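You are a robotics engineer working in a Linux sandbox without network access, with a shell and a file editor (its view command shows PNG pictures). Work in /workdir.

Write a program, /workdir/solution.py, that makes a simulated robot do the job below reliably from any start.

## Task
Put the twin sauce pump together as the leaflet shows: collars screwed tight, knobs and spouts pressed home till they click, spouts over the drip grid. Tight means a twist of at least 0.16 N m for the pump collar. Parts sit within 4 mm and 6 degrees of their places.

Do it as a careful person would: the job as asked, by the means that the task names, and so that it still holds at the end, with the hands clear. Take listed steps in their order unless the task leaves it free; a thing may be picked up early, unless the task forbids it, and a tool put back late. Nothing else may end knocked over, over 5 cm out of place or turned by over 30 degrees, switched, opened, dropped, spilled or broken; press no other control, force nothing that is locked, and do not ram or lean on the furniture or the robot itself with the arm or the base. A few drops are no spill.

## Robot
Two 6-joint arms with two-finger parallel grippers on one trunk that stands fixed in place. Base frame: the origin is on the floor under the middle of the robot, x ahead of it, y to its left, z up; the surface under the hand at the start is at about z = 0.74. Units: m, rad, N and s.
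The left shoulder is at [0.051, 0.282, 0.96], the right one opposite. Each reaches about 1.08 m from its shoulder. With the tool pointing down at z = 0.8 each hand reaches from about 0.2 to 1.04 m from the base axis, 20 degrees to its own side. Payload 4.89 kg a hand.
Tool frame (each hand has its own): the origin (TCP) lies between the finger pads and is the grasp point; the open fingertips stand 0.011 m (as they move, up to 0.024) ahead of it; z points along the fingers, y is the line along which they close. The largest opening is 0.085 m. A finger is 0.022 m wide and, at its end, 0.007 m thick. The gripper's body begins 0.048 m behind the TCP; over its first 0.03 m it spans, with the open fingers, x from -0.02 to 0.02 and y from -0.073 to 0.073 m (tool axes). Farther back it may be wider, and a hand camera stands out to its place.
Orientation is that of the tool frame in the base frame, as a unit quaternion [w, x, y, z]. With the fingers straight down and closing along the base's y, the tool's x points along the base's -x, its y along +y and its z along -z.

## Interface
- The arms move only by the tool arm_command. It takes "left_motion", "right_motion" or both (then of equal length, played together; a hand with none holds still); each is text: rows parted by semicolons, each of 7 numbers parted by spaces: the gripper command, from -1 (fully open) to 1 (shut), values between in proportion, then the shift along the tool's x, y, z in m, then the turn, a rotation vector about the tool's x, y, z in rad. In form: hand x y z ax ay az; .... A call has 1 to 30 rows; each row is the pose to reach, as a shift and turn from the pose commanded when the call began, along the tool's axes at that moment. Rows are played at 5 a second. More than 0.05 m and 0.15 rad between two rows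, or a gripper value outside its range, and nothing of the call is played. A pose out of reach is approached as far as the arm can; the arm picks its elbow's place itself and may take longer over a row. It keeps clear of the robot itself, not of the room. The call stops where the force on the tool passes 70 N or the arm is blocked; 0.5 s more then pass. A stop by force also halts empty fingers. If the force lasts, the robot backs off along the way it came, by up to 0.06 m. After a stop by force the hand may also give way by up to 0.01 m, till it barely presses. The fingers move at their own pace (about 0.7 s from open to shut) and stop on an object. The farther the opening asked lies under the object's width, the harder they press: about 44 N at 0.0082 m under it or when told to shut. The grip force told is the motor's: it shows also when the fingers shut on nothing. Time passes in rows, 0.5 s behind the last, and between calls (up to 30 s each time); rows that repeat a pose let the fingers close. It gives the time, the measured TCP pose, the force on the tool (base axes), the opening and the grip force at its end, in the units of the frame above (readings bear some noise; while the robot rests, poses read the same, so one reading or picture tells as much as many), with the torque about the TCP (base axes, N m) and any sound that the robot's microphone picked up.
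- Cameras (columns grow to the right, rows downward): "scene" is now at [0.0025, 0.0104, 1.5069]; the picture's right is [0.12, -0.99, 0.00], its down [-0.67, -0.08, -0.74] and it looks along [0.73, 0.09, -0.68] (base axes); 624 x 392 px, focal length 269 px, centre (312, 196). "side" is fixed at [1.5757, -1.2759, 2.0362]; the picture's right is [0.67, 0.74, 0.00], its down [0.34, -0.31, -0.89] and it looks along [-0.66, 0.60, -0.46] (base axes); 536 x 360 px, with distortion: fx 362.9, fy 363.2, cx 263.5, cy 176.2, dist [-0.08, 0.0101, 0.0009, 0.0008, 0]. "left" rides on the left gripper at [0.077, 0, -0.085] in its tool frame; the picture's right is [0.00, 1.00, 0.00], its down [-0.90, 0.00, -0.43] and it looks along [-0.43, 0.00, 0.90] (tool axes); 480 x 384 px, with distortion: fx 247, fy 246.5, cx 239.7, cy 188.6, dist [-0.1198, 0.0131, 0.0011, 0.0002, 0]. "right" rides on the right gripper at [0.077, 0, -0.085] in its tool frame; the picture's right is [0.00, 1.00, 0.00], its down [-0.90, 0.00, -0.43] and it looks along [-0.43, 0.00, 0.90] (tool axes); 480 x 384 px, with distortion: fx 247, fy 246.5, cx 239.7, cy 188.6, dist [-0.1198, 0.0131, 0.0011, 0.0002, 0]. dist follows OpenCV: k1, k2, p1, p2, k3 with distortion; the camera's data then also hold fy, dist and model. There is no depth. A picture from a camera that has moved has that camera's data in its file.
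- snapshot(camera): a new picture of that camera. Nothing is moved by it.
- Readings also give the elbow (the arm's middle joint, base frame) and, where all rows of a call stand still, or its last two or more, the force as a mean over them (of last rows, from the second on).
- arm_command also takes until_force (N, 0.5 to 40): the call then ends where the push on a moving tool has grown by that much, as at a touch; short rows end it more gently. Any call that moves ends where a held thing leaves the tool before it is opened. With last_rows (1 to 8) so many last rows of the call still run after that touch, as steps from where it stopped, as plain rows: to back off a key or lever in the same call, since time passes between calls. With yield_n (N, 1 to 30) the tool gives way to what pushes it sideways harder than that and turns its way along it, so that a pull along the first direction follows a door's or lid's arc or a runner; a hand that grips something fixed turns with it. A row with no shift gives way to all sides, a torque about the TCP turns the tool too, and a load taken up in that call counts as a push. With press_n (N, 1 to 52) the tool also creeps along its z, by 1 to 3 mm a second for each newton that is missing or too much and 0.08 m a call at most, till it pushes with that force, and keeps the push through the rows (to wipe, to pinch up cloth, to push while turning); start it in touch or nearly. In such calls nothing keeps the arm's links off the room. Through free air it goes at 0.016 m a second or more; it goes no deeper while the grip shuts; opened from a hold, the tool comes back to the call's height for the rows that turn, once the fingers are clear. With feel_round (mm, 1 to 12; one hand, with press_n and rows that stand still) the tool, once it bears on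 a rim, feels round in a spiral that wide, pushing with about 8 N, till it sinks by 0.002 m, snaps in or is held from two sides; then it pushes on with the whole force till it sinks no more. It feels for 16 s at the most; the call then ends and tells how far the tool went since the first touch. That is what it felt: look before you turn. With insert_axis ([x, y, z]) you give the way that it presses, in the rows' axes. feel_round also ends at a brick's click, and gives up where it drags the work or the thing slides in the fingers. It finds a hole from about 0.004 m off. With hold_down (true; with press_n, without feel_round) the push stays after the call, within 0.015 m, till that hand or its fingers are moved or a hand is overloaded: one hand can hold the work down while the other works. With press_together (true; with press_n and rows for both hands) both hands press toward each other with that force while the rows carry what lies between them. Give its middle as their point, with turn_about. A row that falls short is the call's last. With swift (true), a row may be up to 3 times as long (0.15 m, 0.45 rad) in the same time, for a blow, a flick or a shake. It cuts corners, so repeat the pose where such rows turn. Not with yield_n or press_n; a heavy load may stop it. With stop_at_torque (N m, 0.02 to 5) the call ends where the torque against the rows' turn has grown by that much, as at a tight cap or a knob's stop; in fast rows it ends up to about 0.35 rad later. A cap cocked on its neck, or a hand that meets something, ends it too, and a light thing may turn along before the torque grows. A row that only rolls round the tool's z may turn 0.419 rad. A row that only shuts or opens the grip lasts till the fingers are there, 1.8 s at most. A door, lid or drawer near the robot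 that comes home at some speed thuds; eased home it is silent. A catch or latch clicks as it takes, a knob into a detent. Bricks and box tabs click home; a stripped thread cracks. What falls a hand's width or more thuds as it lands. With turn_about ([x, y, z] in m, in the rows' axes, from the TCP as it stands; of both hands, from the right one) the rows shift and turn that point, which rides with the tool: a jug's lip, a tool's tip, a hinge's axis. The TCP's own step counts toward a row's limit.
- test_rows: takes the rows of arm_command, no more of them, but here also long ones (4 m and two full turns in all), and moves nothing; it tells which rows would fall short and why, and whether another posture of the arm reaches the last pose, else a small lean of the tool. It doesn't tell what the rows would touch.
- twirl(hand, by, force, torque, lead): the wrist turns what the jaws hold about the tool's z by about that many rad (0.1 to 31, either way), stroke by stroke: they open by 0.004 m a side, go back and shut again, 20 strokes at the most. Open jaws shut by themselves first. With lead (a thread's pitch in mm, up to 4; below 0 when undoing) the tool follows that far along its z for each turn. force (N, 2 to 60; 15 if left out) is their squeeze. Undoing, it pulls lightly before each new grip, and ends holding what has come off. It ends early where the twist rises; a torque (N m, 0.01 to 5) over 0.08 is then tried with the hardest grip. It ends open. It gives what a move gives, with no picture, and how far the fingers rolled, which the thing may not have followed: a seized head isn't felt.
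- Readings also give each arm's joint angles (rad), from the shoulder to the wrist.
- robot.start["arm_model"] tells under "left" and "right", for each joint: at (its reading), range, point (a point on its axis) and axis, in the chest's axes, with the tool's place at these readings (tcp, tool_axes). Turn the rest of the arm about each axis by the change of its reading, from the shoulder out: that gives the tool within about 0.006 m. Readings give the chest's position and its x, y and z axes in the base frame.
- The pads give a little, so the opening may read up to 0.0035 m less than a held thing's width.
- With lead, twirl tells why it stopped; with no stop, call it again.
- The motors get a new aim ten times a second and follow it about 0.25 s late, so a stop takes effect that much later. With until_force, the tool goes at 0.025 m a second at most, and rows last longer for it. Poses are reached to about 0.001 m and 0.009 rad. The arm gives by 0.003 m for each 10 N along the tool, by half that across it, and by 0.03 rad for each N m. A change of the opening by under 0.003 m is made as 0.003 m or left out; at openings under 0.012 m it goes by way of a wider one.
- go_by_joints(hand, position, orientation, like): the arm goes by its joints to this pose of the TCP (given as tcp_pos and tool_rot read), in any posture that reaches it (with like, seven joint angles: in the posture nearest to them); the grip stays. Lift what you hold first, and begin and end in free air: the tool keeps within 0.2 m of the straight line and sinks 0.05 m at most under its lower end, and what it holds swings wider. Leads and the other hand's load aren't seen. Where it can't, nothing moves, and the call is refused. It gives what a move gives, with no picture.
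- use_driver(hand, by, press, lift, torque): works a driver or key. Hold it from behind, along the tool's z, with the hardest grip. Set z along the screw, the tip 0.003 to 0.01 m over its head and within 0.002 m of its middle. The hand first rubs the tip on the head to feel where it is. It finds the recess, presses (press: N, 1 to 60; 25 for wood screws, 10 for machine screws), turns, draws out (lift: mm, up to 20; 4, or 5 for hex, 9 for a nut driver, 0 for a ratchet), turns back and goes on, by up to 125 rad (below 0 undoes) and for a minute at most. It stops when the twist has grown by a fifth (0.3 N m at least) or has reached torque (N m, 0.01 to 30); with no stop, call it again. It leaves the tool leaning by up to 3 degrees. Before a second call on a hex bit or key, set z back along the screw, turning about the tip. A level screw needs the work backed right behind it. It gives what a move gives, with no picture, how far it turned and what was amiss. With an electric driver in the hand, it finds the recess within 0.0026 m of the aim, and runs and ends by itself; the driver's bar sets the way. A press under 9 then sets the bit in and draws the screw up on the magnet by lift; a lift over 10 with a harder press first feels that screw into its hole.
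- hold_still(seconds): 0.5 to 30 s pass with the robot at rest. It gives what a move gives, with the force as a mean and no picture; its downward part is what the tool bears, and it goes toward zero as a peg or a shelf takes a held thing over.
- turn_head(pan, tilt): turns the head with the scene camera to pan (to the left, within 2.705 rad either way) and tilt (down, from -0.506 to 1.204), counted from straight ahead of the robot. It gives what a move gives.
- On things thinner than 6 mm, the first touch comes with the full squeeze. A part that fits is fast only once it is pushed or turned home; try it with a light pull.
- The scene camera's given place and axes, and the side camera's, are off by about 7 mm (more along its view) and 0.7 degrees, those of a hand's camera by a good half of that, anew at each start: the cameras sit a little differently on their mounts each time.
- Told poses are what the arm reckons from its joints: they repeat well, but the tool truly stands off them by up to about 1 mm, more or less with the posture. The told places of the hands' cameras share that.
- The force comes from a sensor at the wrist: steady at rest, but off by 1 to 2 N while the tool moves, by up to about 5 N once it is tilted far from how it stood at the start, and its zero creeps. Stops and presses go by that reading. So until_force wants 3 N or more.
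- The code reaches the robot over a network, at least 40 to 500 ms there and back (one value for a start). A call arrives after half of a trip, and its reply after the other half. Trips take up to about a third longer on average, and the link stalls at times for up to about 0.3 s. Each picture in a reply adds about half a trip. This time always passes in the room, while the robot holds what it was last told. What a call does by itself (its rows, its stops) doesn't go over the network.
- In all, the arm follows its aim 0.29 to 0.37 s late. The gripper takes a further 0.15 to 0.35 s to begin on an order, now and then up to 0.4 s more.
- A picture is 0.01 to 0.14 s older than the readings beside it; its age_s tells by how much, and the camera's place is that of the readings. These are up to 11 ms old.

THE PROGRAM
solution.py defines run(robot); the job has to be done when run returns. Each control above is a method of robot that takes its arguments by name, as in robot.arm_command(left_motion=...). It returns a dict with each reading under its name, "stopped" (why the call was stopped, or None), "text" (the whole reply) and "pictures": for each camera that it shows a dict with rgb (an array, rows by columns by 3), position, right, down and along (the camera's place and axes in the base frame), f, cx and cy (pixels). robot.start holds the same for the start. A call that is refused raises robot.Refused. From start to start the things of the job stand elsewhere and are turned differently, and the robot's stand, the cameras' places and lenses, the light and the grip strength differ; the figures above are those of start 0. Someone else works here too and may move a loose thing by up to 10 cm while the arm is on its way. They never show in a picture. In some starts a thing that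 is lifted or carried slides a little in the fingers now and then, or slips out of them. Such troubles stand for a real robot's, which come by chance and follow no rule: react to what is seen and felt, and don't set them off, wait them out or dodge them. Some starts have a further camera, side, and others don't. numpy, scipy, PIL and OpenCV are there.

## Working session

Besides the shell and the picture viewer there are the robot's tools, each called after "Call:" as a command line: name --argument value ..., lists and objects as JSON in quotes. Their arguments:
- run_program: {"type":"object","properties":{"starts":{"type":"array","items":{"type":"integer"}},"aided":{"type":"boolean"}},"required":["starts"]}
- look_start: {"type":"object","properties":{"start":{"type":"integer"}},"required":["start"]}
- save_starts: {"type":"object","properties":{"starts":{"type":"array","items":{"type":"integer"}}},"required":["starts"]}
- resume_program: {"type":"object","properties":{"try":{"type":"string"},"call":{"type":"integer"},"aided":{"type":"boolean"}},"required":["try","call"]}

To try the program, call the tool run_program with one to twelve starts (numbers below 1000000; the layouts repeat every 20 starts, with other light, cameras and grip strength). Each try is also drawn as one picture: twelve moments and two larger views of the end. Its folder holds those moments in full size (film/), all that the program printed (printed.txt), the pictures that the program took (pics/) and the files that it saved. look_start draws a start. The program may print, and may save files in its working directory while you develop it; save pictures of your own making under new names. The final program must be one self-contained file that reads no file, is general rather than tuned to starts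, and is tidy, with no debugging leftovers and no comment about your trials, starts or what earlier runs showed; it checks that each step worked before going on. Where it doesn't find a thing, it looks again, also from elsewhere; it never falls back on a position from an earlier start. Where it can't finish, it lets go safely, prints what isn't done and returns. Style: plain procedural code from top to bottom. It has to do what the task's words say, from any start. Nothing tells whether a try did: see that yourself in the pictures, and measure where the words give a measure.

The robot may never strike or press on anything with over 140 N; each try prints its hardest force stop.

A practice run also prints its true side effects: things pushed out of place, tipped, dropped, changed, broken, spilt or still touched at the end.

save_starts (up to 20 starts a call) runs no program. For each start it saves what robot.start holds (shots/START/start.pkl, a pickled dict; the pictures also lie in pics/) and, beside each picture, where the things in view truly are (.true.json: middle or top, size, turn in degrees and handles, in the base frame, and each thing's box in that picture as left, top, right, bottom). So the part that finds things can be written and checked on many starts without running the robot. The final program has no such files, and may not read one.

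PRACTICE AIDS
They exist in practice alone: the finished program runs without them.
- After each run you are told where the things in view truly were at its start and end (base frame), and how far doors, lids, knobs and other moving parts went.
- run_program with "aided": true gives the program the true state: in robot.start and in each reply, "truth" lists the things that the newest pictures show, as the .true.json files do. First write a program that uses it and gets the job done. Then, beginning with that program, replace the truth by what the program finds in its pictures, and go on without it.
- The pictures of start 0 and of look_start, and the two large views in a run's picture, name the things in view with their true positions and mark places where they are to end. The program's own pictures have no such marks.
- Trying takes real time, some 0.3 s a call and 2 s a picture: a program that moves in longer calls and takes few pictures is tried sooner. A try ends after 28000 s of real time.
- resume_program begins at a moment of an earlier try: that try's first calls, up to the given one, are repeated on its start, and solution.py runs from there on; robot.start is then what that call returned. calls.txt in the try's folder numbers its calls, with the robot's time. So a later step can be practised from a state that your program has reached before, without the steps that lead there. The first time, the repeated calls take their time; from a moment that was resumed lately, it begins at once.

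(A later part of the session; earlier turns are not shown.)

```bash
cd /workdir/dev; cat vis.py shapes.py
```

```text
"""Puts the twin sauce pump together in the leaflet's order.

Parts are found by fitting their outlines to the hand cameras' pictures. The station is drawn into reach,
each part is set in under a force guard and checked, and the station is pushed back to where it stood.
"""
import cv2
import numpy as np
from scipy.optimize import least_squares
from scipy.spatial.transform import Rotation as Rot

MM = 0.001
UP = np.array([0.0, 0.0, 1.0])
MOUNT = {'left': np.zeros(6), 'right': np.zeros(6), 'scene': np.zeros(6)}


def turn(vector):
    return Rot.from_rotvec(vector).as_matrix()


def tip_ahead(opening):
    """How far the fingertips stand ahead of the TCP at this opening."""
    return np.sqrt(0.0575 ** 2 - (opening / 2 - 0.0055) ** 2) - 0.033


def tool_pose(reply, hand):
    w, x, y, z = reply[hand + '_tool_rot']
    return np.array(reply[hand + '_tcp_pos']), Rot.from_quat([x, y, z, w]).as_matrix()


def make_view(pic, camera, reply):
    view = dict(camera=camera, rgb=pic['rgb'], image=cv2.GaussianBlur(pic['rgb'].astype(np.float32), (0, 0), 0.7),
                place=np.array(pic['position'], float), axes=np.array([pic['right'], pic['down'], pic['along']], float),
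                focal=np.array([pic['f'], pic.get('fy', pic['f'])]), centre=np.array([pic['cx'], pic['cy']]) - 0.5,
                dist=np.array(pic.get('dist', np.zeros(5)), float), open=np.ones(pic['rgb'].shape[:2], np.float32), maps={})
    if camera != 'scene':
        view['tool'], view['opening'] = tool_pose(reply, camera), reply[camera + '_opening']
    return view


def camera_pose(view, mount=None):
    mount = MOUNT[view['camera']] if mount is None else mount
    return view['place'] + mount[:3] @ view['axes'], turn(-mount[3:]) @ view['axes']


def project(view, points, mount=None):
    place, axes = camera_pose(view, mount)
    q = (points - place) @ axes.T
    depth = np.maximum(q[..., 2], 0.01)
    x, y = np.clip(q[..., 0] / depth, -3, 3), np.clip(q[..., 1] / depth, -3, 3)
    k1, k2, p1, p2, _ = view['dist']
    r2 = x * x + y * y
    gain = 1 + k1 * r2 + k2 * r2 * r2
    bent = np.stack([x * gain + 2 * p1 * x * y + p2 * (r2 + 2 * x * x), y * gain + p1 * (r2 + 2 * y * y) + 2 * p2 * x * y], -1)
    return bent * view['focal'] + view['centre']


def sample(image, pixels):
    flat = pixels.reshape(-1, pixels.shape[-2], 2).astype(np.float32)
    values = cv2.remap(image, flat, None, cv2.INTER_LINEAR, borderMode=cv2.BORDER_REPLICATE)
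    return values.reshape(pixels.shape[:-1] + image.shape[2:])


def in_sight(view, points):
    """Which points lie in the picture and are not behind the camera's own gripper or a thing marked by hide."""
    pixels = project(view, points)
    rows, columns = view['image'].shape[:2]
    seen = (pixels > 3).all(-1) & (pixels < [columns - 4, rows - 4]).all(-1) & (sample(view['open'], pixels) > 0.5)
    if 'tool' in view:
        tcp, axes = view['tool']
        eye, local = (camera_pose(view)[0] - tcp) @ axes, (points - tcp) @ axes
        half, tip = view['opening'] / 2, tip_ahead(view['opening'])
        for x in (-0.012, -0.004, 0.004, 0.0125, 0.02):
            share = (eye[0] - x) / np.maximum(eye[0] - local[..., 0], 1e-6)
            y, z = (eye[k] + share * (local[..., k] - eye[k]) for k in (1, 2))
            back = tip + 0.0015 - z
            finger = (x < 0.015) & (back > 0) & (abs(y) > half - 0.0015) & (abs(y) < half + 0.010 + 0.35 * back)
            links = (back > 0.036) & (abs(y) < 0.08) & ((abs(y) > half - 0.0015 - 0.85 * (back - 0.036)) | (z < -0.045))
            seen &= ~((share < 1) & (finger | links))
    return seen


def outline(shape, eye):
    """Points and tangents (part frame) of the shape's edges as they show from the eye."""
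    points, tangents = [np.zeros((0, 3))], [np.zeros((0, 3))]
    eye = eye / MM
    for kind, *size in shape:
        if kind == 'circle':
            centre, radius, part = np.array(size[0], float), size[1], size[2]
            angle = np.linspace(0, 2 * np.pi, int(np.clip(radius * 3, 24, 56)), endpoint=False)
            out = np.c_[np.cos(angle), np.sin(angle), 0 * angle]
            p, t = centre + radius * out, np.cross(UP, out)
            facing = ((eye - p) * out).sum(1) / np.linalg.norm(eye - p, axis=1)
            near, above = facing > 0.03, np.full(len(p), eye[2] > centre[2])
            keep = {'top': near | above, 'foot': near | ~above, 'far': facing < -0.03, 'upper': above, 'under': ~above}[part]
            p, t = p[keep], t[keep]
        elif kind == 'ball':
            centre, radius = np.array(size[0], float), size[1]
            distance = np.linalg.norm(eye - centre)
            sight = (eye - centre) / distance
            a = np.cross(sight, [0.36, 0.93, 0])
            a /= np.linalg.norm(a)
            angle = np.linspace(0, 2 * np.pi, 40, endpoint=False)[:, None]
            out = np.cos(angle) * a + np.sin(angle) * np.cross(sight, a)
            p = centre + radius * (out * np.sqrt(1 - (radius / distance) ** 2) + sight * radius / distance)
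            t = np.cross(sight, out)
        else:
            a, b = np.array(size[0], float), np.array(size[1], float)
            length = np.linalg.norm(b - a)
            way, count = (b - a) / length, int(np.clip(length / 2.5, 3, 30))
            p = a + (np.arange(count)[:, None] + 0.5) / count * (b - a)
            if size[-1] and (eye - a) @ np.array(size[-1]) <= 0:
                continue
            if kind == 'tube':
                sight = eye - a - ((eye - a) @ way) * way
                distance = max(np.linalg.norm(sight), 1.01 * size[2])
                lean = size[2] / distance
                side = size[2] * np.sqrt(1 - lean ** 2) * np.cross(way, sight / distance)
                p = np.r_[p + side, p - side] + sight * lean ** 2
            t = np.tile(way, (len(p), 1))
        points.append(p)
        tangents.append(t)
    return np.concatenate(points) * MM, np.concatenate(tangents)


def hull_points(thing):
    """Points that span the thing, in the base frame."""
    points = [outline(thing['shape'], eye)[0] for eye in np.array([[1, 0, 1], [-1, 0, 1], [0, 1, 1], [0, -1, 1]])]
    return thing['place'] + np.concatenate(points) @ thing['axes'].T


def bounds(thing):
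    """The middle and the size of the thing's box, in its own frame."""
    points = (hull_points(thing) - thing['place']) @ thing['axes']
    return (points.min(0) + points.max(0)) / 2, np.ptp(points, axis=0)


def middle_of(thing):
    points = hull_points(thing)
    return (points.min(0) + points.max(0)) / 2


def hide(view, things):
    """The same view with these things blanked out."""
    blank = np.zeros(view['open'].shape, np.uint8)
    for thing in things:
        cv2.fillConvexPoly(blank, cv2.convexHull(np.round(project(view, hull_points(thing))).astype(np.int32)), 1)
    return dict(view, open=view['open'] * (cv2.dilate(blank, np.ones((5, 5))) == 0))


def edge_samples(view, shape, place, axes):
    """The shape's visible edge points (part frame), their pixels and their normals in the picture."""
    points, tangents = outline(shape, (camera_pose(view)[0] - place) @ axes)
    if len(points) == 0:
        return points, np.zeros((0, 2)), np.zeros((0, 2))
    world = place + points @ axes.T
    pixels = project(view, world)
    along = project(view, world + MM * tangents @ axes.T) - pixels
    along /= np.linalg.norm(along, axis=1, keepdims=True) + 1e-9
    seen = in_sight(view, world)
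    return points[seen], pixels[seen], np.c_[along[:, 1], -along[:, 0]][seen]


def find_edges(view, pixels, normals, reach):
    """Offset (pixels) and weight of the nearest clear edge along each normal."""
    steps = np.arange(-reach - 1, reach + 1.01, 0.5)
    line = pixels[:, None] + steps[None, :, None] * normals[:, None]
    aside = np.c_[-normals[:, 1], normals[:, 0]][:, None]
    colours = sum(sample(view['image'], line + k * aside) for k in (-1, 0, 1)) / 3
    slope = np.linalg.norm(colours[:, 2:] - colours[:, :-2], axis=2)
    steps = steps[1:-1]
    strength = slope / (slope + 14)
    peak = (slope[:, 1:-1] >= slope[:, :-2]) & (slope[:, 1:-1] > slope[:, 2:])
    merit = peak * strength[:, 1:-1] * np.exp(-0.5 * (steps[1:-1] / reach) ** 2)
    row, best = np.arange(len(pixels)), merit.argmax(1) + 1
    a, b, c = slope[row, best - 1], slope[row, best], slope[row, best + 1]
    offset = steps[best] + 0.25 * np.clip((a - c) / np.minimum(a - 2 * b + c, -1e-6), -1, 1)
    return offset, strength[row, best] * (merit.max(1) > 0) * (b > 3)


def circle(z, radius, part='top', at=(0, 0)):
    """A level circle: the top or foot of a wall, its far half, or a hole in an upper or under side."""
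    return [('circle', (*at, z), radius, part)]


def wall(start, end, radius, at=(0, 0)):
    return pipe(radius, (*at, start), (*at, end))


def lines(*corners, facing=None):
    """Straight edges; with facing, they show only from that side."""
    return [('line', a, b, facing) for a, b in zip(corners, corners[1:])]


def rectangle(x0, x1, y0, y1, z):
    return lines((x0, y0, z), (x1, y0, z), (x1, y1, z), (x0, y1, z), (x0, y0, z))


def sides(x, y, z, way=0):
    """The four sides of a level rectangle with round corners: all, those facing the eye (way 1) or the others (-1)."""
    edges = []
    for sign in (1, -1):
        edges += lines((sign * x, 5 - y, z), (sign * x, y - 5, z), facing=way and (way * sign, 0, 0))
        edges += lines((5 - x, sign * y, z), (x - 5, sign * y, z), facing=way and (0, way * sign, 0))
    return edges


def pipe(radius, *corners):
    return [('tube', a, b, radius, None) for a, b in zip(corners, corners[1:])]


# Edges of the parts in mm, from the middle of the foot; x points away from the station's front.
SHAPES = {
    'pan': sides(27, 98.9, 19) + sides(25.7, 96.7, 4.8, -1) + sides(26.6, 98.6, 1.5, 1),
    'grid': rectangle(-23.5, 23.5, -95, 95, 12) + rectangle(-11, 11, -5.8, 5.8, 32),
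    'cylinder': circle(88, 22.2) + circle(88, 17, 'upper') + circle(0, 18.5, 'foot') + wall(0, 50, 18.5),
    'ball': [('ball', (0, 0, 12), 7.3)],
    'spring': circle(44, 14, 'far') + circle(1, 14, 'foot') + wall(2, 43, 14),
    'plunger': circle(16, 14.7, 'far') + circle(0, 14.7, 'foot') + wall(0, 16, 14.7) + wall(28, 93, 5.9) + circle(95, 4.9),
    'collar': circle(16, 27.9) + circle(0, 27.9, 'foot') + wall(0, 16, 27.9),
    'ring': circle(14, 11.8) + circle(0, 11.8, 'foot') + wall(0, 14, 11.8),
    'knob': circle(24, 15.1, 'upper') + circle(19.4, 18.9) + circle(11.4, 18.9, 'foot') + wall(11.4, 19.4, 18.9),
    'sign': lines((-2, 24.7, 12), (-2, 24.7, 42), (-2, -24.7, 42), (-2, -24.7, 12)) + lines((2, 24.7, 42), (2, -24.7, 42)),
    'spout': pipe(5.7, (0, 0, 38), (0, 0, 65), (-4, 0, 72.5), (-11, 0, 76), (-49, 0, 76), (-56, 0, 72.5), (-60, 0, 65), (-60, 0, 55)) + circle(55, 5.7, 'foot', (-60, 0)),
}
# The colour of each part and where on it that colour shows.
PAINTS = {
    'pan': ('black', rectangle(-18, 18, -88, 88, 18)),
    'grid': ('metal', rectangle(-22, 22, -92, 92, 12)),
    'cylinder': ('white', circle(88, 19.8) + circle(12, 17, 'foot') + circle(45, 17, 'foot')),
    'ball': ('metal', [('ball', (0, 0, 12), 4.5)]),
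    'spring': ('metal', circle(44, 13) + circle(2, 13, 'foot')),
    'plunger': ('white', circle(16, 11.5, 'foot')),
    'collar': ('black', circle(16, 13) + circle(16, 24)),
    'ring': ('green', circle(14, 9.5)),
    'knob': ('sauce', circle(24, 6) + circle(20, 16)),
    'sign': ('sauce', lines((0, -22, 40), (0, 22, 40)) + lines((0, -22, 34), (0, 22, 34))),
    'spout': ('metal', lines((-10, 0, 77), (-52, 0, 77))),
}
# Further edges and colours that show on a part which has fallen.
FALLEN_EDGES = {
    'cylinder': wall(50, 82, 18.5),
    'grid': rectangle(-11, 11, -5.8, 5.8, 32) * 3,
    'spring': circle(44, 14, 'upper'),
    'collar': circle(16, 7, 'upper') + circle(0, 21, 'under') + circle(14, 7, 'under'),
    'ring': circle(14, 6.3, 'upper') + circle(0, 6.3, 'under'),
    'knob': circle(0, 12.3, 'foot') + circle(0, 6.3, 'under') + wall(0, 8, 12.3),
    'sign': lines((-2, 24.7, 12), (-2, 24.7, 0), (-2, -24.7, 0), (-2, -24.7, 12)),
    'spout': wall(3, 38, 5.8) + circle(0, 5.6, 'foot'),
}
LETTERING = lines((-2, -16, 28), (-2, 16, 28), facing=(-1, 0, 0)) + lines((2, -16, 28), (2, 16, 28), facing=(1, 0, 0))
FALLEN_PAINTS = {
    'spring': [('busy', circle(12, 8) + circle(22, 8) + circle(32, 8))],
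    'sign': [('busy', LETTERING * 2)],
    'spout': [('metal', lines((0, 0, 5), (0, 0, 60)))],
}
# The spout seen from the side; its two ends count most, as they tell how high it hangs.
SPOUT_RISER = wall(1, 45, 5.8) + circle(0, 5.6, 'foot') * 3
SPOUT_ARCH = pipe(5.7, (-16, 0, 76), (-49, 0, 76), (-56, 0, 72.5), (-60, 0, 65), (-60, 0, 55)) + circle(55, 5.7, 'foot', (-60, 0)) * 3
SAUCE = {'left': 'red', 'right': 'yellow'}
SIDE, OTHER = {'left': 1, 'right': -1}, {'left': 'right', 'right': 'left'}
NECK, SOCKET, SLOT, LEDGE = 50, -8, 96, -68
BODY = lines((105, 130, 134.5), (-25, 130, 134.5), (-25, -130, 134.5), (105, -130, 134.5))
BODY += lines((-30, 129.5, 13), (-105, 129.5, 13), (-105, -129.5, 13), (-30, -129.5, 13))
FRAME = lines((-97, 101.6, 19.5), (-39, 101.6, 19.5), (-39, -101.6, 19.5), (-97, -101.6, 19.5))
SOCKET_EDGES = wall(137, 148, 10.3) + circle(134.5, 10.3, 'foot') + circle(150.3, 10.3)
BORES = {hand: circle(147, 19.2, 'top', (NECK, 65 * side)) for hand, side in SIDE.items()}
for y in (65, -65):
    BODY += lines((-25.4, y - 37.7, 88.4), (-25.4, y + 37.7, 88.4), (-25.4, y + 37.7, 111.1), (-25.4, y - 37.7, 111.1), (-25.4, y - 37.7, 88.4), facing=(-1, 0, 0))
    BODY += wall(137, 148, 10.3, (SOCKET, y)) + circle(134.5, 10.3, 'foot', (SOCKET, y)) + circle(150.3, 10.3, 'top', (SOCKET, y))
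    BODY += rectangle(SLOT - 2.3, SLOT + 2.3, y - 25.8, y + 25.8, 146)
LABELS = [(SAUCE[hand], rectangle(-25.4, -25.4, 65 * side - 33, 65 * side + 33, z)[1:2]) for hand, side in SIDE.items() for z in (91, 108.5)]
TRAY = rectangle(-160, 160, -135, 135, 4)
HOLDERS = {'ball': circle(5, 10), 'sign': rectangle(-6, 6, -29, 29, 10), 'spout': circle(33, 10)}
TABLE, TRAY_FLOOR = 0.740, 0.744
FINGERS = []
for y in (1, -1):
    FINGERS += lines((-10.8, 42.6 * y, -13.5), (-10.8, 42.6 * y, 7.5)) + lines((-8, 42.6 * y, 10.5), (8, 42.6 * y, 10.5))
    FINGERS += lines((11, 44 * y, -23), (11, 44 * y, 4.5)) + lines((11, 49.2 * y, -23), (11, 49.2 * y, 0)) + lines((11, 44 * y, -26.7), (11, 48.6 * y, -26.7))
```

```bash
cd /workdir/dev; cat fit.py mot.py; cat xdev.py xdrop.py xdrop2.py
```

```text
def freedom(shift=(0, 0, 0), twist=(0, 0, 0), axes=np.eye(3), lever=np.zeros(3)):
    """The ways a thing may move in a fit, each scaled by its expected size; turns are about a point 'lever' off it."""
    ways = [np.r_[size * axis, 0, 0, 0] for size, axis in zip(shift, axes.T) if size]
    ways += [size * np.r_[np.cross(lever, axis), axis] for size, axis in zip(twist, axes.T) if size]
    return np.array(ways).reshape(-1, 6)


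def refine(views, things, reaches=(5, 3, 2, 1.5, 1.5), with_mount=False):
    """Move the things (and the camera's mount) until their outlines lie on the pictures' edges."""
    camera = views[0]['camera']
    spread = np.array([0.004] * 3 + [0.008] * 3)
    first = np.cumsum([0] + [len(thing['free']) for thing in things])
    state = np.r_[np.zeros(first[-1]), MOUNT[camera] / spread if with_mount else []]
    for reach in reaches:
        slopes, misses, weights = [np.zeros((0, len(state)))], [np.zeros(0)], [np.zeros(0)]
        for k, thing in enumerate(things):
            hits = [np.zeros(0)]
            for view in thing.get('views', views):
                points, pixels, normals = edge_samples(view, thing['shape'], thing['place'], thing['axes'])
                if len(points) < 4:
                    continue
                offset, weight = find_edges(view, pixels, normals, reach)
                arm = points @ thing['axes'].T
                world = thing['place'] + arm
                across = lambda moved: ((moved - pixels) * normals).sum(1) / 1e-5
                by_shift = np.stack([across(project(view, world + 1e-5 * e)) for e in np.eye(3)], 1)
                slope = np.zeros((len(points), len(state)))
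                slope[:, first[k]:first[k + 1]] = np.c_[by_shift, np.cross(arm, by_shift)] @ thing['free'].T
                if with_mount:
                    slope[:, -6:] = np.stack([across(project(view, world, MOUNT[camera] + 1e-5 * e)) for e in np.eye(6)], 1) * spread
                slopes.append(slope)
                misses.append(offset)
                weights.append(weight)
                hits.append(weight * np.exp(-0.5 * (offset / 0.7) ** 2))
            hits = np.concatenate(hits)
            thing['count'], thing['match'] = len(hits), hits.sum() / max(len(hits), 12)
        slope, miss, weight = np.concatenate(slopes), np.concatenate(misses), np.concatenate(weights)
        step = np.zeros(len(state))
        for width in (1.0, 0.6, 0.4, 0.25, 0.25, 0.25):
            trust = (weight / 0.6) ** 2 / (1 + ((miss - slope @ step) / (width * reach)) ** 2) ** 2
            step = np.linalg.solve(slope.T @ (slope * trust[:, None]) + np.eye(len(state)), slope.T @ (miss * trust) - state)
        state += step
        for k, thing in enumerate(things):
            change = step[first[k]:first[k + 1]] @ thing['free']
            thing['place'], thing['axes'] = thing['place'] + change[:3], turn(change[3:]) @ thing['axes']
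        if with_mount:
            MOUNT[camera] = state[-6:] * spread


def edge_field(view, blur):
    """Products of the colour gradients, scaled so that faint and strong edges count much alike."""
    if blur not in view['maps']:
        image = cv2.GaussianBlur(view['rgb'].astype(np.float32), (0, 0), blur)
        gx, gy = (cv2.Sobel(image, -1, *order, scale=(0.5 + blur / 2) / 8) for order in ((1, 0), (0, 1)))
        xx, xy, yy = (gx * gx).sum(2), (gx * gy).sum(2), (gy * gy).sum(2)
        size = np.sqrt(xx + yy) + 1e-3
        view['maps'][blur] = np.dstack([xx - yy, 2 * xy]) / (size * (size + 12))[..., None]
    return view['maps'][blur]


def colour_map(view, colour):
    """How surely each pixel has this colour, once the picture's colour cast is taken out."""
    if colour not in view['maps']:
        logs = np.log(view['image'] + 8)
        tint, bright = logs[..., ::2] - logs[..., 1:2], view['image'].mean(2)
        for width in (0.3, 0.15, 0.1):
            some = tint[::4, ::4]
            tint = tint - np.median(some[np.linalg.norm(some, axis=2) < width], axis=0)
        red, blue = tint[..., 0], tint[..., 1]
        over = lambda value, low, high: np.clip((value - low) / (high - low), 0, 1).astype(np.float32)
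        grey = over(np.hypot(red, blue), 0.35, 0.15)
        relief = abs(logs - cv2.GaussianBlur(logs, (0, 0), 1.5)).mean(2)
        view['maps'].update(busy=over(cv2.GaussianBlur(relief, (0, 0), 2), 0.012, 0.04), red=over(red, 0.25, 0.55), yellow=over(-blue, 0.2, 0.4) * over(red, -0.15, 0),
                            green=over(-red, 0.15, 0.3) * over(-blue, 0.05, 0.2), blue=over(blue - red, 0.3, 0.5) * over(blue, 0.05, 0.15),
                            black=grey * over(bright, 100, 65), white=grey * over(bright, 70, 115), metal=grey * over(bright, 35, 70))
    return view['maps'][colour]


def rate(views, thing, changes, step):
    """Edge and colour agreement of the thing after each of the changes (rows of shift and turn), some 'step' apart."""
    sums, counts = np.zeros((2, len(changes))), np.zeros(2)
    turns = turn(changes[:, 3:]).transpose(0, 2, 1)
    for view in views:
        pitch = step * view['focal'][0] / np.linalg.norm(thing['place'] - view['place'])
        for colour, shape in [(None, thing['shape'])] + thing['paint']:
            points, _, normals = edge_samples(view, shape, thing['place'], thing['axes'])
            if len(points) == 0:
                continue
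            every = len(points) // (30 if colour else 90) + 1
            pixels = project(view, thing['place'] + changes[:, None, :3] + points[::every] @ thing['axes'].T @ turns)
            if colour:
                values = sample(colour_map(view, colour), pixels)
            else:
                nx, ny = normals[::every].T
                values = (sample(edge_field(view, np.clip(round(pitch * 1.2) / 2, 1, 3)), pixels) * np.c_[nx * nx - ny * ny, 2 * nx * ny]).sum(2)
            sums[int(bool(colour))] += (values * sample(view['open'], pixels)).mean(1) * len(points)
            counts[int(bool(colour))] += len(points)
    return sums / np.maximum(counts, [25, 8])[:, None]


def spots(views, thing, ways, most):
    """The best few poses on a grid about the thing's pose; each way is a step (shift and turn) and a count."""
    steps = np.array([step for step, _ in ways])
    grid = np.stack(np.meshgrid(*[np.arange(-count, count + 1) for _, count in ways], indexing='ij'), -1).reshape(-1, len(ways))
    edges, paint = rate(views, thing, grid @ steps, np.linalg.norm(steps[0, :3]))
    scores, found = (edges + 0.1) * (paint + 0.1), []
    while len(found) < most and scores.max() > -1:
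        best = scores.argmax()
        change = grid[best] @ steps
        found.append(dict(thing, place=thing['place'] + change[:3], axes=turn(change[3:]) @ thing['axes'], score=scores[best]))
        scores[abs(grid - grid[best]).max(1) <= 1] = -2
    return found


def best_fit(views, guesses, enough=1):
    """Refine each guess and return the one whose edges and colours agree best with the pictures."""
    for guess in guesses:
        refine(views, [guess], (3, 2, 1.5, 1.5))
        paint = rate(views, guess, np.zeros((1, 6)), 0)[1, 0] if guess['paint'] else 1
        guess['score'] = guess['match'] * paint * min(guess['count'] / enough, 1)
    return max(guesses, key=lambda guess: guess['score'])


def on_table(span, step, swing=0.0, swing_step=0.04):
    count = int(np.ceil(span / step))
    return [(step * np.eye(6)[0], count), (step * np.eye(6)[1], count), (swing_step * np.eye(6)[5], int(np.ceil(swing / swing_step)))]


def locate(views, thing, span, swing=0.0):
    """Search for the thing on its level, up to 'span' from its pose and turned by up to 'swing'."""
    if span <= 0.02:
        return best_fit(views, spots(views, thing, on_table(span, max(span / 8, 0.001), swing, 0.02), 3))
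    offsets = 0.044 * np.arange(-np.ceil(span / 0.044 - 0.5), np.ceil(span / 0.044 - 0.5) + 1)
    tiles = [dict(thing, place=thing['place'] + [x, y, 0]) for x in offsets for y in offsets]
    guesses = [spot for tile in tiles for spot in spots(views, tile, on_table(0.02, 0.004, swing, 0.06), 1)]
    guesses.sort(key=lambda guess: -guess['score'])
    return best_fit(views, [spot for guess in guesses[:6] for spot in spots(views, guess, on_table(0.006, 0.0015, min(swing, 0.04), 0.02), 1)])


def locate_freely(views, thing, attitudes, spot):
    """Search for a thing that lies about the spot in one of the attitudes, on that level or a little above it."""
    corners, (middle, size) = (hull_points(thing) - thing['place']) @ thing['axes'], bounds(thing)
    shifts, guesses = 0.004 * np.eye(6)[:3], []
    for axes in attitudes:
        place = spot - axes @ middle * [1, 1, 0] + (0.007 - (corners @ axes[2]).min()) * UP
        guesses += spots(views, dict(thing, place=place, axes=axes), [(shifts[0], 6), (shifts[1], 6), (1.75 * shifts[2], 1)], 1)
    guesses.sort(key=lambda guess: -guess['score'])
    finer = []
    for k, guess in enumerate(guesses):
        if len(finer) == 24 or sum(np.allclose(guess['axes'][2], other['axes'][2]) for other in guesses[:k]) >= 5:
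            continue
        lever = -guess['axes'] @ middle
        turns = freedom(twist=[min(0.006 / size.max(), 0.1)] * 3, lever=lever)
        guess['free'] = freedom((0.003, 0.003, 0.003), (0.1, 0.1, 0.1), lever=lever)
        for _ in range(2):
            guess = spots(views, guess, [(step / 2, 1) for step in shifts] + [(step, 2) for step in turns], 1)[0]
        finer.append(guess)
    return best_fit(views, finer, 90)


DOWN = np.diag([-1.0, 1.0, -1.0])
WIDE, ARM = 0.085, 0.806
STATE = {'opening': {'left': WIDE, 'right': WIDE}, 'aim': {}, 'heard': ''}


def call(control, **arguments):
    reply = STATE['reply'] = getattr(STATE['robot'], control)(**arguments)
    STATE['heard'] += ''.join(line for line in reply['text'].splitlines() if line.startswith('heard'))
    return reply


def look(camera):
    return make_view(STATE['robot'].snapshot(camera=camera)['pictures'][camera], camera, STATE['reply'])


def reading(hand, name):
    return np.array(STATE['reply'][hand + '_' + name])


def where(hand):
    return tool_pose(STATE['reply'], hand)


def aimed(hand):
    """The tool axes last commanded; the measured ones where a stop has made them uncertain."""
    measured = where(hand)[1]
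    if hand not in STATE['aim'] or Rot.from_matrix(STATE['aim'][hand].T @ measured).magnitude() > 0.04:
        STATE['aim'][hand] = measured
    return STATE['aim'][hand]


def pointing(yaw=0.0, lean=0.0):
    """Tool axes with the fingers down, turned by yaw and leaning their tips away from the camera."""
    return turn(yaw * UP) @ turn([0, -lean, 0]) @ DOWN


def yaw_of(axes):
    return np.arctan2(-axes[0, 1], axes[1, 1])


def stretch(hand, place, axes):
    """Distance from shoulder to wrist that this tool pose needs; the arm is straight at 0.817 m."""
    base = np.array(STATE['robot'].start['arm_model'][hand]['point'][0]) + STATE['robot'].start['chest position']
    wrist = place - 0.242 * axes[:, 2] - base
    out = np.sqrt(max(wrist[0] ** 2 + wrist[1] ** 2 - 0.127 ** 2, 1e-6))
    heading = np.arctan2(wrist[1], wrist[0]) + SIDE[hand] * np.arctan2(0.127, out)
    ahead = np.array([np.cos(heading), np.sin(heading), 0])
    link = np.cross(axes[:, 2], np.cross(UP, ahead))
    link /= np.linalg.norm(link)
    return np.hypot(out - 0.1 * link @ ahead, wrist[2] - 0.1 * link[2])


def lean_to_reach(hand, places, yaw, least=0.0, most=1.1):
    """The smallest lean with which the hand reaches all these places, or None."""
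    for lean in np.arange(least, most + 0.01, 0.05):
        if all(stretch(hand, place, pointing(yaw, lean)) < ARM for place in places):
            return lean
    return None


def play(rows, **options):
    """Play rows of shifts and turns, given per hand in base axes."""
    motions, aims = {}, {}
    for hand, steps in rows.items():
        axes, steps = aimed(hand), np.array(steps, float)
        grip = np.clip(1 - 2 * STATE['opening'][hand] / WIDE, -1, 1)
        local = np.c_[steps[:, :3] @ axes, steps[:, 3:] @ axes]
        motions[hand + '_motion'] = '; '.join(' '.join(f'{value:.5f}' for value in (grip, *row)) for row in local)
        aims[hand] = turn(steps[-1, 3:]) @ axes
    reply = call('arm_command', **motions, **options)
    for hand, axes in aims.items():
        turned = np.any(np.abs(np.array(rows[hand])[:, 3:]) > 0.01)
        STATE['aim'][hand] = where(hand)[1] if reply['stopped'] and turned else axes
    return reply


def move_hands(goals, stride=0.035, rest=0, **options):
    """Straight moves that start and end softly; goals holds a place and axes (None: as they are) per hand."""
    for _ in range(6):
        ways = {}
        for hand, (place, axes) in goals.items():
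            shift = np.zeros(3) if place is None else place - where(hand)[0]
            twist = np.zeros(3) if axes is None else Rot.from_matrix(axes @ aimed(hand).T).as_rotvec()
            ways[hand] = np.r_[shift, twist]
        count = int(np.ceil(max(max(np.linalg.norm(way[:3]) / stride, np.linalg.norm(way[3:]) / 0.13, 1) for way in ways.values())))
        paces = np.ones(count) if count < 3 else np.r_[0.35, 0.7, np.ones(count - 2), 0.7, 0.35]
        shares = np.r_[np.cumsum(paces) / paces.sum(), np.ones(rest)]
        reply = play({hand: shares[:30, None] * way for hand, way in ways.items()}, **options)
        if len(shares) <= 30 or reply['stopped']:
            break
    return reply


def move(hand, place=None, axes=None, **options):
    return move_hands({hand: (place, axes)}, **options)


def shift(hand, by, stride=0.01, rest=0, **options):
    """Shift the commanded pose, whatever pushes on the tool."""
    count = int(np.clip(np.ceil(np.linalg.norm(by) / stride), 1, 30 - rest))
    shares = np.r_[np.arange(1, count + 1) / count, np.ones(rest)]
    return play({hand: shares[:, None] * np.r_[by, 0, 0, 0]}, **options)


def settle(hand, goal, point=np.zeros(3), within=0.0003):
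    """Take out what is left of the arm's error, for a point that rides with the tool."""
    for gain in (1, 0.9, 0.7, 0.6, 0.6):
        here, axes = where(hand)
        miss = goal - here - axes @ point
        if np.linalg.norm(miss * [1, 1, 0.4]) < within:
            break
        shift(hand, gain * miss)


def set_jaws(hand, opening):
    STATE['opening'][hand] = opening
    play({hand: np.zeros((2, 6))})
    return float(reading(hand, 'opening'))


def within_reach(hand, place, axes):
    """The place, or one nearer to the robot where the arm is too short for it."""
    for _ in range(30):
        place = place - [0.01 * (stretch(hand, place, axes) > ARM), 0, 0]
    return place


def travel(hand, place, axes, height):
    """Go to the pose by way of this height; tells whether nothing stopped the hand."""
    for corner, facing in ((where(hand)[0], aimed(hand)), (place, axes)):
        corner = within_reach(hand, np.r_[corner[:2], max(height, corner[2])], facing)
        needed = min(np.linalg.norm(corner - where(hand)[0]), np.linalg.norm(corner - place)) > 0.003
        if needed and move(hand, corner, facing)['stopped']:
            return False
    return not move(hand, place, axes)['stopped']


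def feel_down(hand, by, stride=0.004):
    """Lower the tool gently; tells whether it has touched something."""
    return bool(shift(hand, -by * UP, stride=stride, until_force=5)['stopped'])


def press(hand, force, **options):
    """Push straight down with this force."""
    axes = aimed(hand)
    lean = {'insert_axis': (-UP @ axes).tolist()} if axes[2, 2] > -0.999 else {}
    return play({hand: np.zeros((6, 6))}, press_n=force, **lean, **options)


# ---- dev logging
import pickle, re, time, traceback, os
N = [0]; CALLS = [0]; LOG = open('log.txt', 'w'); TRUTH = [None]
def log(*a): print(*a, file=LOG, flush=True)
def rv(R): return np.round(np.degrees(Rot.from_matrix(R).as_rotvec()), 1)
def mm(p): return np.round(np.asarray(p) / MM, 1)
def slim(): return {k: v for k, v in WORLD.items() if k != 'overviews'}
def look(camera):
    reply = STATE['robot'].snapshot(camera=camera)
    N[0] += 1; CALLS[0] += 1
    pic = dict(reply['pictures'][camera])
    pic['rgb'] = cv2.imencode('.png', pic['rgb'])[1]
    pickle.dump(dict(pic=pic, cam=camera, mount={k: v.copy() for k, v in MOUNT.items()}, truth=reply.get('truth'), world=slim(), r={k: v for k, v in STATE['reply'].items() if k not in ('pictures', 'truth')}), open(f'v{N[0]:03d}.pkl', 'wb'))
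    TRUTH[0] = reply.get('truth')
    log(f'   look v{N[0]:03d}', camera, 'call', CALLS[0])
    return make_view(reply['pictures'][camera], camera, STATE['reply'])
def truth_near(name, place):
    c = [t for t in TRUTH[0] or [] if name in t['name'].split()]
    if not c: return ''
    t = min(c, key=lambda t: np.linalg.norm(np.array(t['centre']) - place))
    return f"| true {t['centre']} yaw {t['yaw']} tilt {t['tilt']} z {t['foot_top_z']}"
_call = call
def call(control, **a):
    r = _call(control, **a); CALLS[0] += 1
    extra = [l for l in r['text'].split('\n') if not re.match(r'(time_s|left|right|chest|head |stopped|stops so)', l)]
    hands = [h for h in SIDE if h + '_motion' in a or a.get('hand') == h]
    opts = {k: v for k, v in a.items() if 'motion' not in k}
    if 'left the tool' in (r['stopped'] or ''): print('SLIP call', CALLS[0], [mm(r[h + '_tcp_pos']) for h in hands], r['stopped'][:30])
    if r['stopped'] or extra or opts:
        for h in hands:
            log('    ', CALLS[0], h, opts, mm(r[h + '_tcp_pos']), 'F', r[h + '_force'], 'o', r[h + '_opening'], 'g', r[h + '_finger_force'], (r['stopped'] or '')[:110], extra or '')
    return r
def wrap(name, after=None, before=None):
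    f = globals()[name]
    def g(*a, **k):
        if before: before(*a, **k)
        out = f(*a, **k)
        if after: after(out, *a, **k)
        return out
    globals()[name] = g
def desc(t): return f"{mm(t['place'])} {rv(t['axes'])} s {t.get('score', 0):.2f} m {t['match']:.2f} n {t['count']}"
wrap('locate', lambda t, views, thing, span, *a: None if QUIET[0] else log('    locate', t.get('name', 'station' if len(t['shape']) > 6 else 'tray'), span, desc(t), truth_near(t.get('name', 'station'), t['place'])))
QUIET = [0]
wrap('calibrate', lambda ok, hand, v: (QUIET.__setitem__(0, 0), log('mount', hand, ok, mm(MOUNT[hand]))), lambda *a: QUIET.__setitem__(0, 1))
def save_state(hand, name):
    log('STEP', hand, name, 'call', CALLS[0], 't', STATE['reply']['time_s'])
    pickle.dump(dict(world=slim(), mount=MOUNT, state={k: STATE[k] for k in ('opening', 'aim', 'heard')}, calls=CALLS[0]), open(f'state_{hand}_{name}.pk', 'wb'))
wrap('fit_part', None, save_state)
wrap('push_station_back', None, lambda: save_state('push', 'back'))
wrap('take', lambda held, hand, name: log('  take', None if held is None else f"{mm(held['place'])} o {reading(hand, 'opening')} {rv(aimed(hand) @ DOWN)}"))
def _ha(hand, held, part):
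    p = in_hand(hand, held); d = mm(part['place'] - p['place']); r = rv(part['axes'] @ p['axes'].T)
    log('  hold_as', d, r, f"s {part.get('score', 0):.2f}", truth_near(held['name'], p['place']))
    if held['name'] != 'spout' or abs(d[2]) > 4: print('slide', hand, held['name'], d)
wrap('hold_as', None, _ha)
def tilt(t): return round(np.degrees(np.arccos(np.clip(t['axes'][2, 2], -1, 1))))
wrap('locate_freely', lambda t, views, thing, att, spot: log('    FREE', t['name'], 'spot', mm(spot), len(views), 'mid', mm(t['place'] + t['axes'] @ bounds(t)[0]), 'tilt', tilt(t), f"s {t['score']:.2f} n {t['count']}", truth_near(t['name'], t['place'])))
wrap('changed_spots', lambda s, *a: log('    CHANGED', [mm(p).tolist() for p in s]))
wrap('plan_grip', lambda g, hand, part: log('    plan', mm(g['tips']), 'yaw', round(yaw_of(g['axes']), 2), 'lean', round(g['lean'], 2), 'slant', round(np.arccos(min(1, -g['axes'][2, 2])), 2), 'merit', mm(g['merit'])) if 'fallen' in part else None)
wrap('set_down', None, lambda hand, held: log('  SETDOWN', round(held['grip']['lean'], 2)))
wrap('put_back', None, lambda hand, held: holds(hand, held['grip']) and (log('  PUTBACK'), print('put back', hand, held['name'])))
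wrap('overview', lambda v, hand: log('  overview'))
wrap('foot_height', lambda z, hand, held: log('      foot', mm((in_hand(hand, held)['place'] - WORLD['station'][hand]['place']) @ WORLD['station'][hand]['axes'])) if LAST.get('c') != CALLS[0] and not LAST.update(c=CALLS[0]) else None)
LAST = {}
wrap('seated', lambda ok, hand, name: (log('  SEATED', hand, name, ok), ok or PROBE[0] or print('not seated', hand, name)))
PROBE = [0]
wrap('working_place', lambda p: log('goal', mm(p)))
wrap('search_part', None, lambda hand, name, handled: (log('  SEARCH', hand, name, handled), print('search', hand, name)))
wrap('novelty', lambda n, *a: log('    NOVELTY', round(float(n), 2)))
_run = run
def run(robot):
    try:
        _run(robot)
    except Exception:
        traceback.print_exc(file=LOG); print(traceback.format_exc()[-600:])
    log('END', CALLS[0], STATE['reply']['time_s'])

# ---- dev: forced drops
DROP = {'rows': None, 'rng': None, 'steps': []}
_call2 = call
def call(control, **a):
    if control == 'arm_command' and DROP['rows'] is not None and DROP['armed']() and DROP['hand'] + '_motion' in a:
        key = DROP['hand'] + '_motion'
        rows = a[key].split('; ')
        if DROP['rows'] < len(rows):
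            k = DROP['rows']; DROP['rows'] = None
            a = {key: '; '.join(r if i < k else '-1 ' + r.split(' ', 1)[1] for i, r in enumerate(rows[:k + 4]))}
            _call2(control, **a)
            _call2(control, **{key: '-1 0 0 0 0 0 0; -1 0 0 0 0 0 0; -1 0 0 0 0 0 0'})
            r = _call2(control, **{key: rows[0].split(' ')[0] + ' 0 0 0 0 0 0'})
            STATE['aim'].pop(DROP['hand'], None)
            log('  DROPPED at', mm(where(DROP['hand'])[0]))
            r = STATE['reply'] = dict(r, stopped='stopped: the held thing left the tool')
            return r
        DROP['rows'] -= len(rows)
    return _call2(control, **a)
def arm_drop(hand, name, most=28):
    DROP.update(hand=hand, rows=int(DROP['rng'].integers(2, most)), armed=lambda: reading(hand, 'finger_force') > 15 and holds(hand, {'width': GRIPS[name][1] * MM}))
BROKEN = set()
CHAIN = ('cylinder', 'ball', 'spring', 'plunger', 'collar', 'ring', 'knob')
_fp3 = fit_part
def fit_part(hand, name):
    if DROP['rng'] is None:
        DROP['rng'] = np.random.default_rng(int(STATE['robot'].start['pictures']['scene']['rgb'].astype(int).sum()))
        w = np.array([WEIGHT.get(n, 1) for h, n in STEPS], float)
        DROP['steps'] = [STEPS[k] for k in DROP['rng'].choice(len(STEPS), NDROP, False, w / w.sum())]
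    if (hand in BROKEN and name in CHAIN) or ('pan' in BROKEN and name == 'grid'):
        return
    t0 = STATE['reply']['time_s']
    if (hand, name) in DROP['steps']: arm_drop(hand, name)
    try:
        _fp3(hand, name)
        if (hand, name) in DROP['steps']: print('drop', hand, name, 'ok' if DROP['rows'] is None else 'none', round(STATE['reply']['time_s'] - t0))
    except Exception as e:
        traceback.print_exc(file=LOG); print('drop', hand, name, 'FAILED', e); log('FAILED', e)
        BROKEN.add(hand if name in CHAIN[:5] else name)
    DROP['rows'] = None
NDROP, WEIGHT = 7, {'ball': 0.6}

# ---- dev: repeated drops of chosen parts
NDROP = 0
LEFT = {}
_si = set_in
_take2 = take
def take(hand, name):
    if name in PICK and stands(WORLD['parts'][hand, name]) and LEFT.setdefault((hand, name), PICK[name]) > 0 and DROP['rows'] is None:
        LEFT[hand, name] -= 1
        if (hand, name) not in DROP['steps']: DROP['steps'].append((hand, name))
        arm_drop(hand, name, 26); print('.', end='')
    return _take2(hand, name)
_cs = check_spout
def check_spout(hand, held):
    pickle.dump(dict(held=held, pose=in_hand(hand, held), hand=hand), open(f'cs_{N[0] + 1:03d}.pk', 'wb'))
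    _cs(hand, held)
PICK = {'spout': 2, 'plunger': 1}
wrap('search_part', None, lambda *a: None)
_print = print
def print(*a, **k):
    if a and a[0] == 'search': return _print('s', end='')
    _print(*a, **k)
```

```bash
cd /workdir/dev; cat lq.sh lg.sh; sh lq.sh 031_start13 "left plunger" 70
```

```text
# usage: lq.sh run_dir "hand name" [lines]
sed -n "/^STEP $2/,/^FAILED\|^END/p" /workdir/runs/$1/log.txt | awk 'NR>1 && /^STEP/{exit} {print}' | sed -n '/DROPPED\|SEARCH/,$p' | grep -v "look v\|^  File\|^Traceback\|~~\|\^^\|overview\|locate station\|locate tray\| 0.15 \[" | grep -v "uf5.*[0-9]  $\|'until_force': 5}.* g [0-9.]*  $" | awk '/plan/{p=$0;next} {if(p&&/take|STOP|stopped/){print p;p=""} print}' | sed -e "s/stopped in row [0-9]* ([a-z ]*): .*/STOP /" -e "s/{'until_force': \([0-9]\)}/uf\1/" -e "s/'insert_axis': \[[^]]*\]//" -e "s/ z \[.*//" -e "s/FREE [a-z]* spot/FREE/" | tr -s ' ' | cut -c1-${W:-150} | head -${3:-40}
# usage: lg.sh run_dir from-pattern to-pattern
sed -n "/$2/,/$3/p" /workdir/runs/$1/log.txt | grep -v "look v" | sed -e "s/stopped in row.*//" -e "s/{'until_force': \([0-9]\)}/uf\1/" -e "s/'insert_axis': \[[^]]*\]//" | cut -c1-${W:-200}
 DROPPED at [ 910.4 355.1 1013.5]
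 SEARCH left plunger True
 CHANGED [[881.3, 313.8, 744.0], [960.2, 379.5, 740.0], [804.5, 263.9, 744.0]]
 CHANGED [[881.3, 313.9, 744.0], [964.3, 483.0, 740.0], [936.9, -104.0, 740.0]]
 FREE [910.4 354.5 744. ] 4 mid [927.8 349.9 763.7] tilt 84 s 0.28 n 520 | true [0.864, 0.303, 0.755] yaw -14.0 tilt 96
 NOVELTY 1.0
 FREE [924.9 346. 744. ] 4 mid [927.6 350.6 764. ] tilt 83 s 0.28 n 522 | true [0.864, 0.303, 0.755] yaw -14.0 tilt 96
 NOVELTY 1.0
 locate plunger 0.008 [891.2 322. 758.5] [-50.1 66.6 0. ] s 0.17 m 0.19 n 142 | true [0.864, 0.303, 0.755] yaw -14.0 tilt 96
 locate plunger 0.008 [890.6 321.3 758.5] [-50.1 66.6 0. ] s 0.26 m 0.26 n 123 | true [0.864, 0.303, 0.755] yaw -14.0 tilt 96
 plan [917.1 341.2 750.4] yaw 0.64 lean 1.4 slant 0.05 merit 11.0
 take None
 SEARCH left plunger True
 CHANGED [[881.2, 313.7, 744.0], [960.0, 379.5, 740.0], [807.2, 264.9, 744.0]]
 CHANGED [[881.2, 313.9, 744.0], [964.3, 483.0, 740.0], [936.7, -104.0, 740.0]]
 FREE [925.3 345.7 744. ] 4 mid [927.6 350.7 763.9] tilt 84 s 0.28 n 521 | true [0.864, 0.303, 0.755] yaw -14.0 tilt 96
 locate plunger 0.008 [890.7 322.1 758.6] [-50.2 66.8 0. ] s 0.33 m 0.34 n 117 | true [0.864, 0.303, 0.755] yaw -14.0 tilt 96
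 locate plunger 0.008 [890.3 322.1 758.6] [-50.2 66.8 0. ] s 0.35 m 0.35 n 81 | true [0.864, 0.303, 0.755] yaw -14.0 tilt 96
 plan [916.6 338.3 751.2] yaw 0.61 lean 1.2 slant 0.36 merit 9.8
 take None
 SEARCH left plunger True
 CHANGED [[880.4, 313.2, 744.0], [915.9, 97.7, 740.0], [832.9, 127.4, 874.5]]
 CHANGED [[880.0, 312.7, 744.0], [964.3, 483.0, 740.0], [937.2, -102.8, 740.0]]
 FREE [925.1 346.6 744. ] 4 mid [926.9 351.4 763.3] tilt 84 s 0.28 n 522 | true [0.864, 0.303, 0.755] yaw -14.0 tilt 96
 locate plunger 0.008 [890.7 321.5 758.3] [-52.4 65.6 0. ] s 0.20 m 0.20 n 143 | true [0.864, 0.303, 0.755] yaw -14.0 tilt 96
 locate plunger 0.008 [890.7 321.4 758.3] [-52.4 65.6 0. ] s 0.25 m 0.25 n 123 | true [0.864, 0.303, 0.755] yaw -14.0 tilt 96
 plan [916.5 342. 749.9] yaw 0.67 lean 1.4 slant 0.07 merit 0.9
 take None
 SEARCH left plunger True
 CHANGED [[880.7, 313.2, 744.0], [917.6, 89.5, 740.0], [834.6, 120.0, 874.5]]
 CHANGED [[880.6, 313.3, 744.0], [964.3, 482.9, 740.0], [937.5, -103.7, 740.0]]
 FREE [924.5 347. 744. ] 4 mid [927.8 350.2 764.2] tilt 83 s 0.28 n 520 | true [0.864, 0.303, 0.755] yaw -14.0 tilt 96
 locate plunger 0.008 [890.1 321.4 758.6] [-49.4 67. 0. ] s 0.25 m 0.25 n 141 | true [0.864, 0.303, 0.755] yaw -14.0 tilt 96
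 locate plunger 0.008 [890.4 321.4 758.6] [-49.4 67. 0. ] s 0.20 m 0.26 n 137 | true [0.864, 0.303, 0.755] yaw -14.0 tilt 96
 plan [920.8 340. 751.2] yaw 0.6 lean 1.6 slant 0.3 merit -0.0
 take None
 SEARCH left plunger True
 CHANGED [[880.4, 313.3, 744.0], [960.1, 379.4, 740.0], [791.9, 266.9, 744.0]]
 CHANGED [[880.2, 312.7, 744.0], [964.4, 483.3, 740.0], [937.0, -103.4, 740.0]]
 FREE [925.4 345.4 744. ] 4 mid [927.6 350.6 764.3] tilt 84 s 0.28 n 523 | true [0.864, 0.303, 0.755] yaw -14.0 tilt 96
 locate plunger 0.008 [890.4 321.8 759. ] [-50.2 66.9 0. ] s 0.31 m 0.31 n 117 | true [0.864, 0.303, 0.755] yaw -14.0 tilt 96
 locate plunger 0.008 [890. 321.9 759. ] [-50.2 66.9 0. ] s 0.36 m 0.36 n 82 | true [0.864, 0.303, 0.755] yaw -14.0 tilt 96
 plan [916.3 338. 751.6] yaw 0.61 lean 1.2 slant 0.36 merit -0.2
 take None
 SEARCH left plunger True
 CHANGED [[880.8, 313.9, 744.0], [832.6, 124.3, 874.5], [916.4, 94.7, 740.0]]
 CHANGED [[880.7, 313.8, 744.0], [964.3, 483.0, 740.0], [937.1, -102.7, 740.0]]
 FREE [924.8 346.3 744. ] 4 mid [927.6 350.6 763.7] tilt 84 s 0.27 n 522 | true [0.864, 0.303, 0.755] yaw -14.0 tilt 96
 locate plunger 0.008 [891.6 323.6 758.5] [-50.5 66.9 0. ] s 0.27 m 0.27 n 130 | true [0.864, 0.303, 0.755] yaw -14.0 tilt 96
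 locate plunger 0.008 [890.8 323.3 758.5] [-50.5 66.9 0. ] s 0.25 m 0.25 n 131 | true [0.864, 0.303, 0.755] yaw -14.0 tilt 96
 plan [918.2 343.9 750.2] yaw -2.5 lean -1.5 slant 0.04 merit -4.0
 take None
 SEARCH left plunger True
 CHANGED [[881.3, 314.0, 744.0], [960.6, 379.8, 740.0], [803.3, 263.7, 744.0]]
 CHANGED [[881.3, 314.1, 744.0], [964.3, 483.1, 740.0], [936.4, -101.7, 740.0]]
 FREE [925.5 347.8 744. ] 4 mid [927.2 351. 763.6] tilt 84 s 0.27 n 520 | true [0.864, 0.303, 0.755] yaw -14.0 tilt 96
 locate plunger 0.008 [891.8 323.9 758.7] [-51.5 66.6 0. ] s 0.27 m 0.27 n 131 | true [0.864, 0.303, 0.755] yaw -14.0 tilt 96
 locate plunger 0.008 [891.1 324.1 758.7] [-51.5 66.6 0. ] s 0.21 m 0.21 n 117 | true [0.864, 0.303, 0.755] yaw -14.0 tilt 96
 plan [918. 341.1 750.7] yaw -2.51 lean -1.3 slant 0.31 merit -5.0
 take None
 SEARCH left plunger True
 CHANGED [[880.4, 314.0, 744.0], [959.5, 379.2, 740.0], [807.4, 264.0, 744.0]]
 CHANGED [[880.4, 314.1, 744.0], [964.1, 482.8, 740.0], [936.7, -101.6, 740.0]]
 FREE [925.5 349.1 744. ] 4 mid [927.3 351. 764. ] tilt 84 s 0.27 n 533 | true [0.864, 0.303, 0.755] yaw -14.0 tilt 96
 _fp3(hand, name)
 out = f(*a, **k)
 raise Stuck(f'the {hand} {name} could not be brought to its place')
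<run_path>.Stuck: the left plunger could not be brought to its place
FAILED the left plunger could not be brought to its place
```

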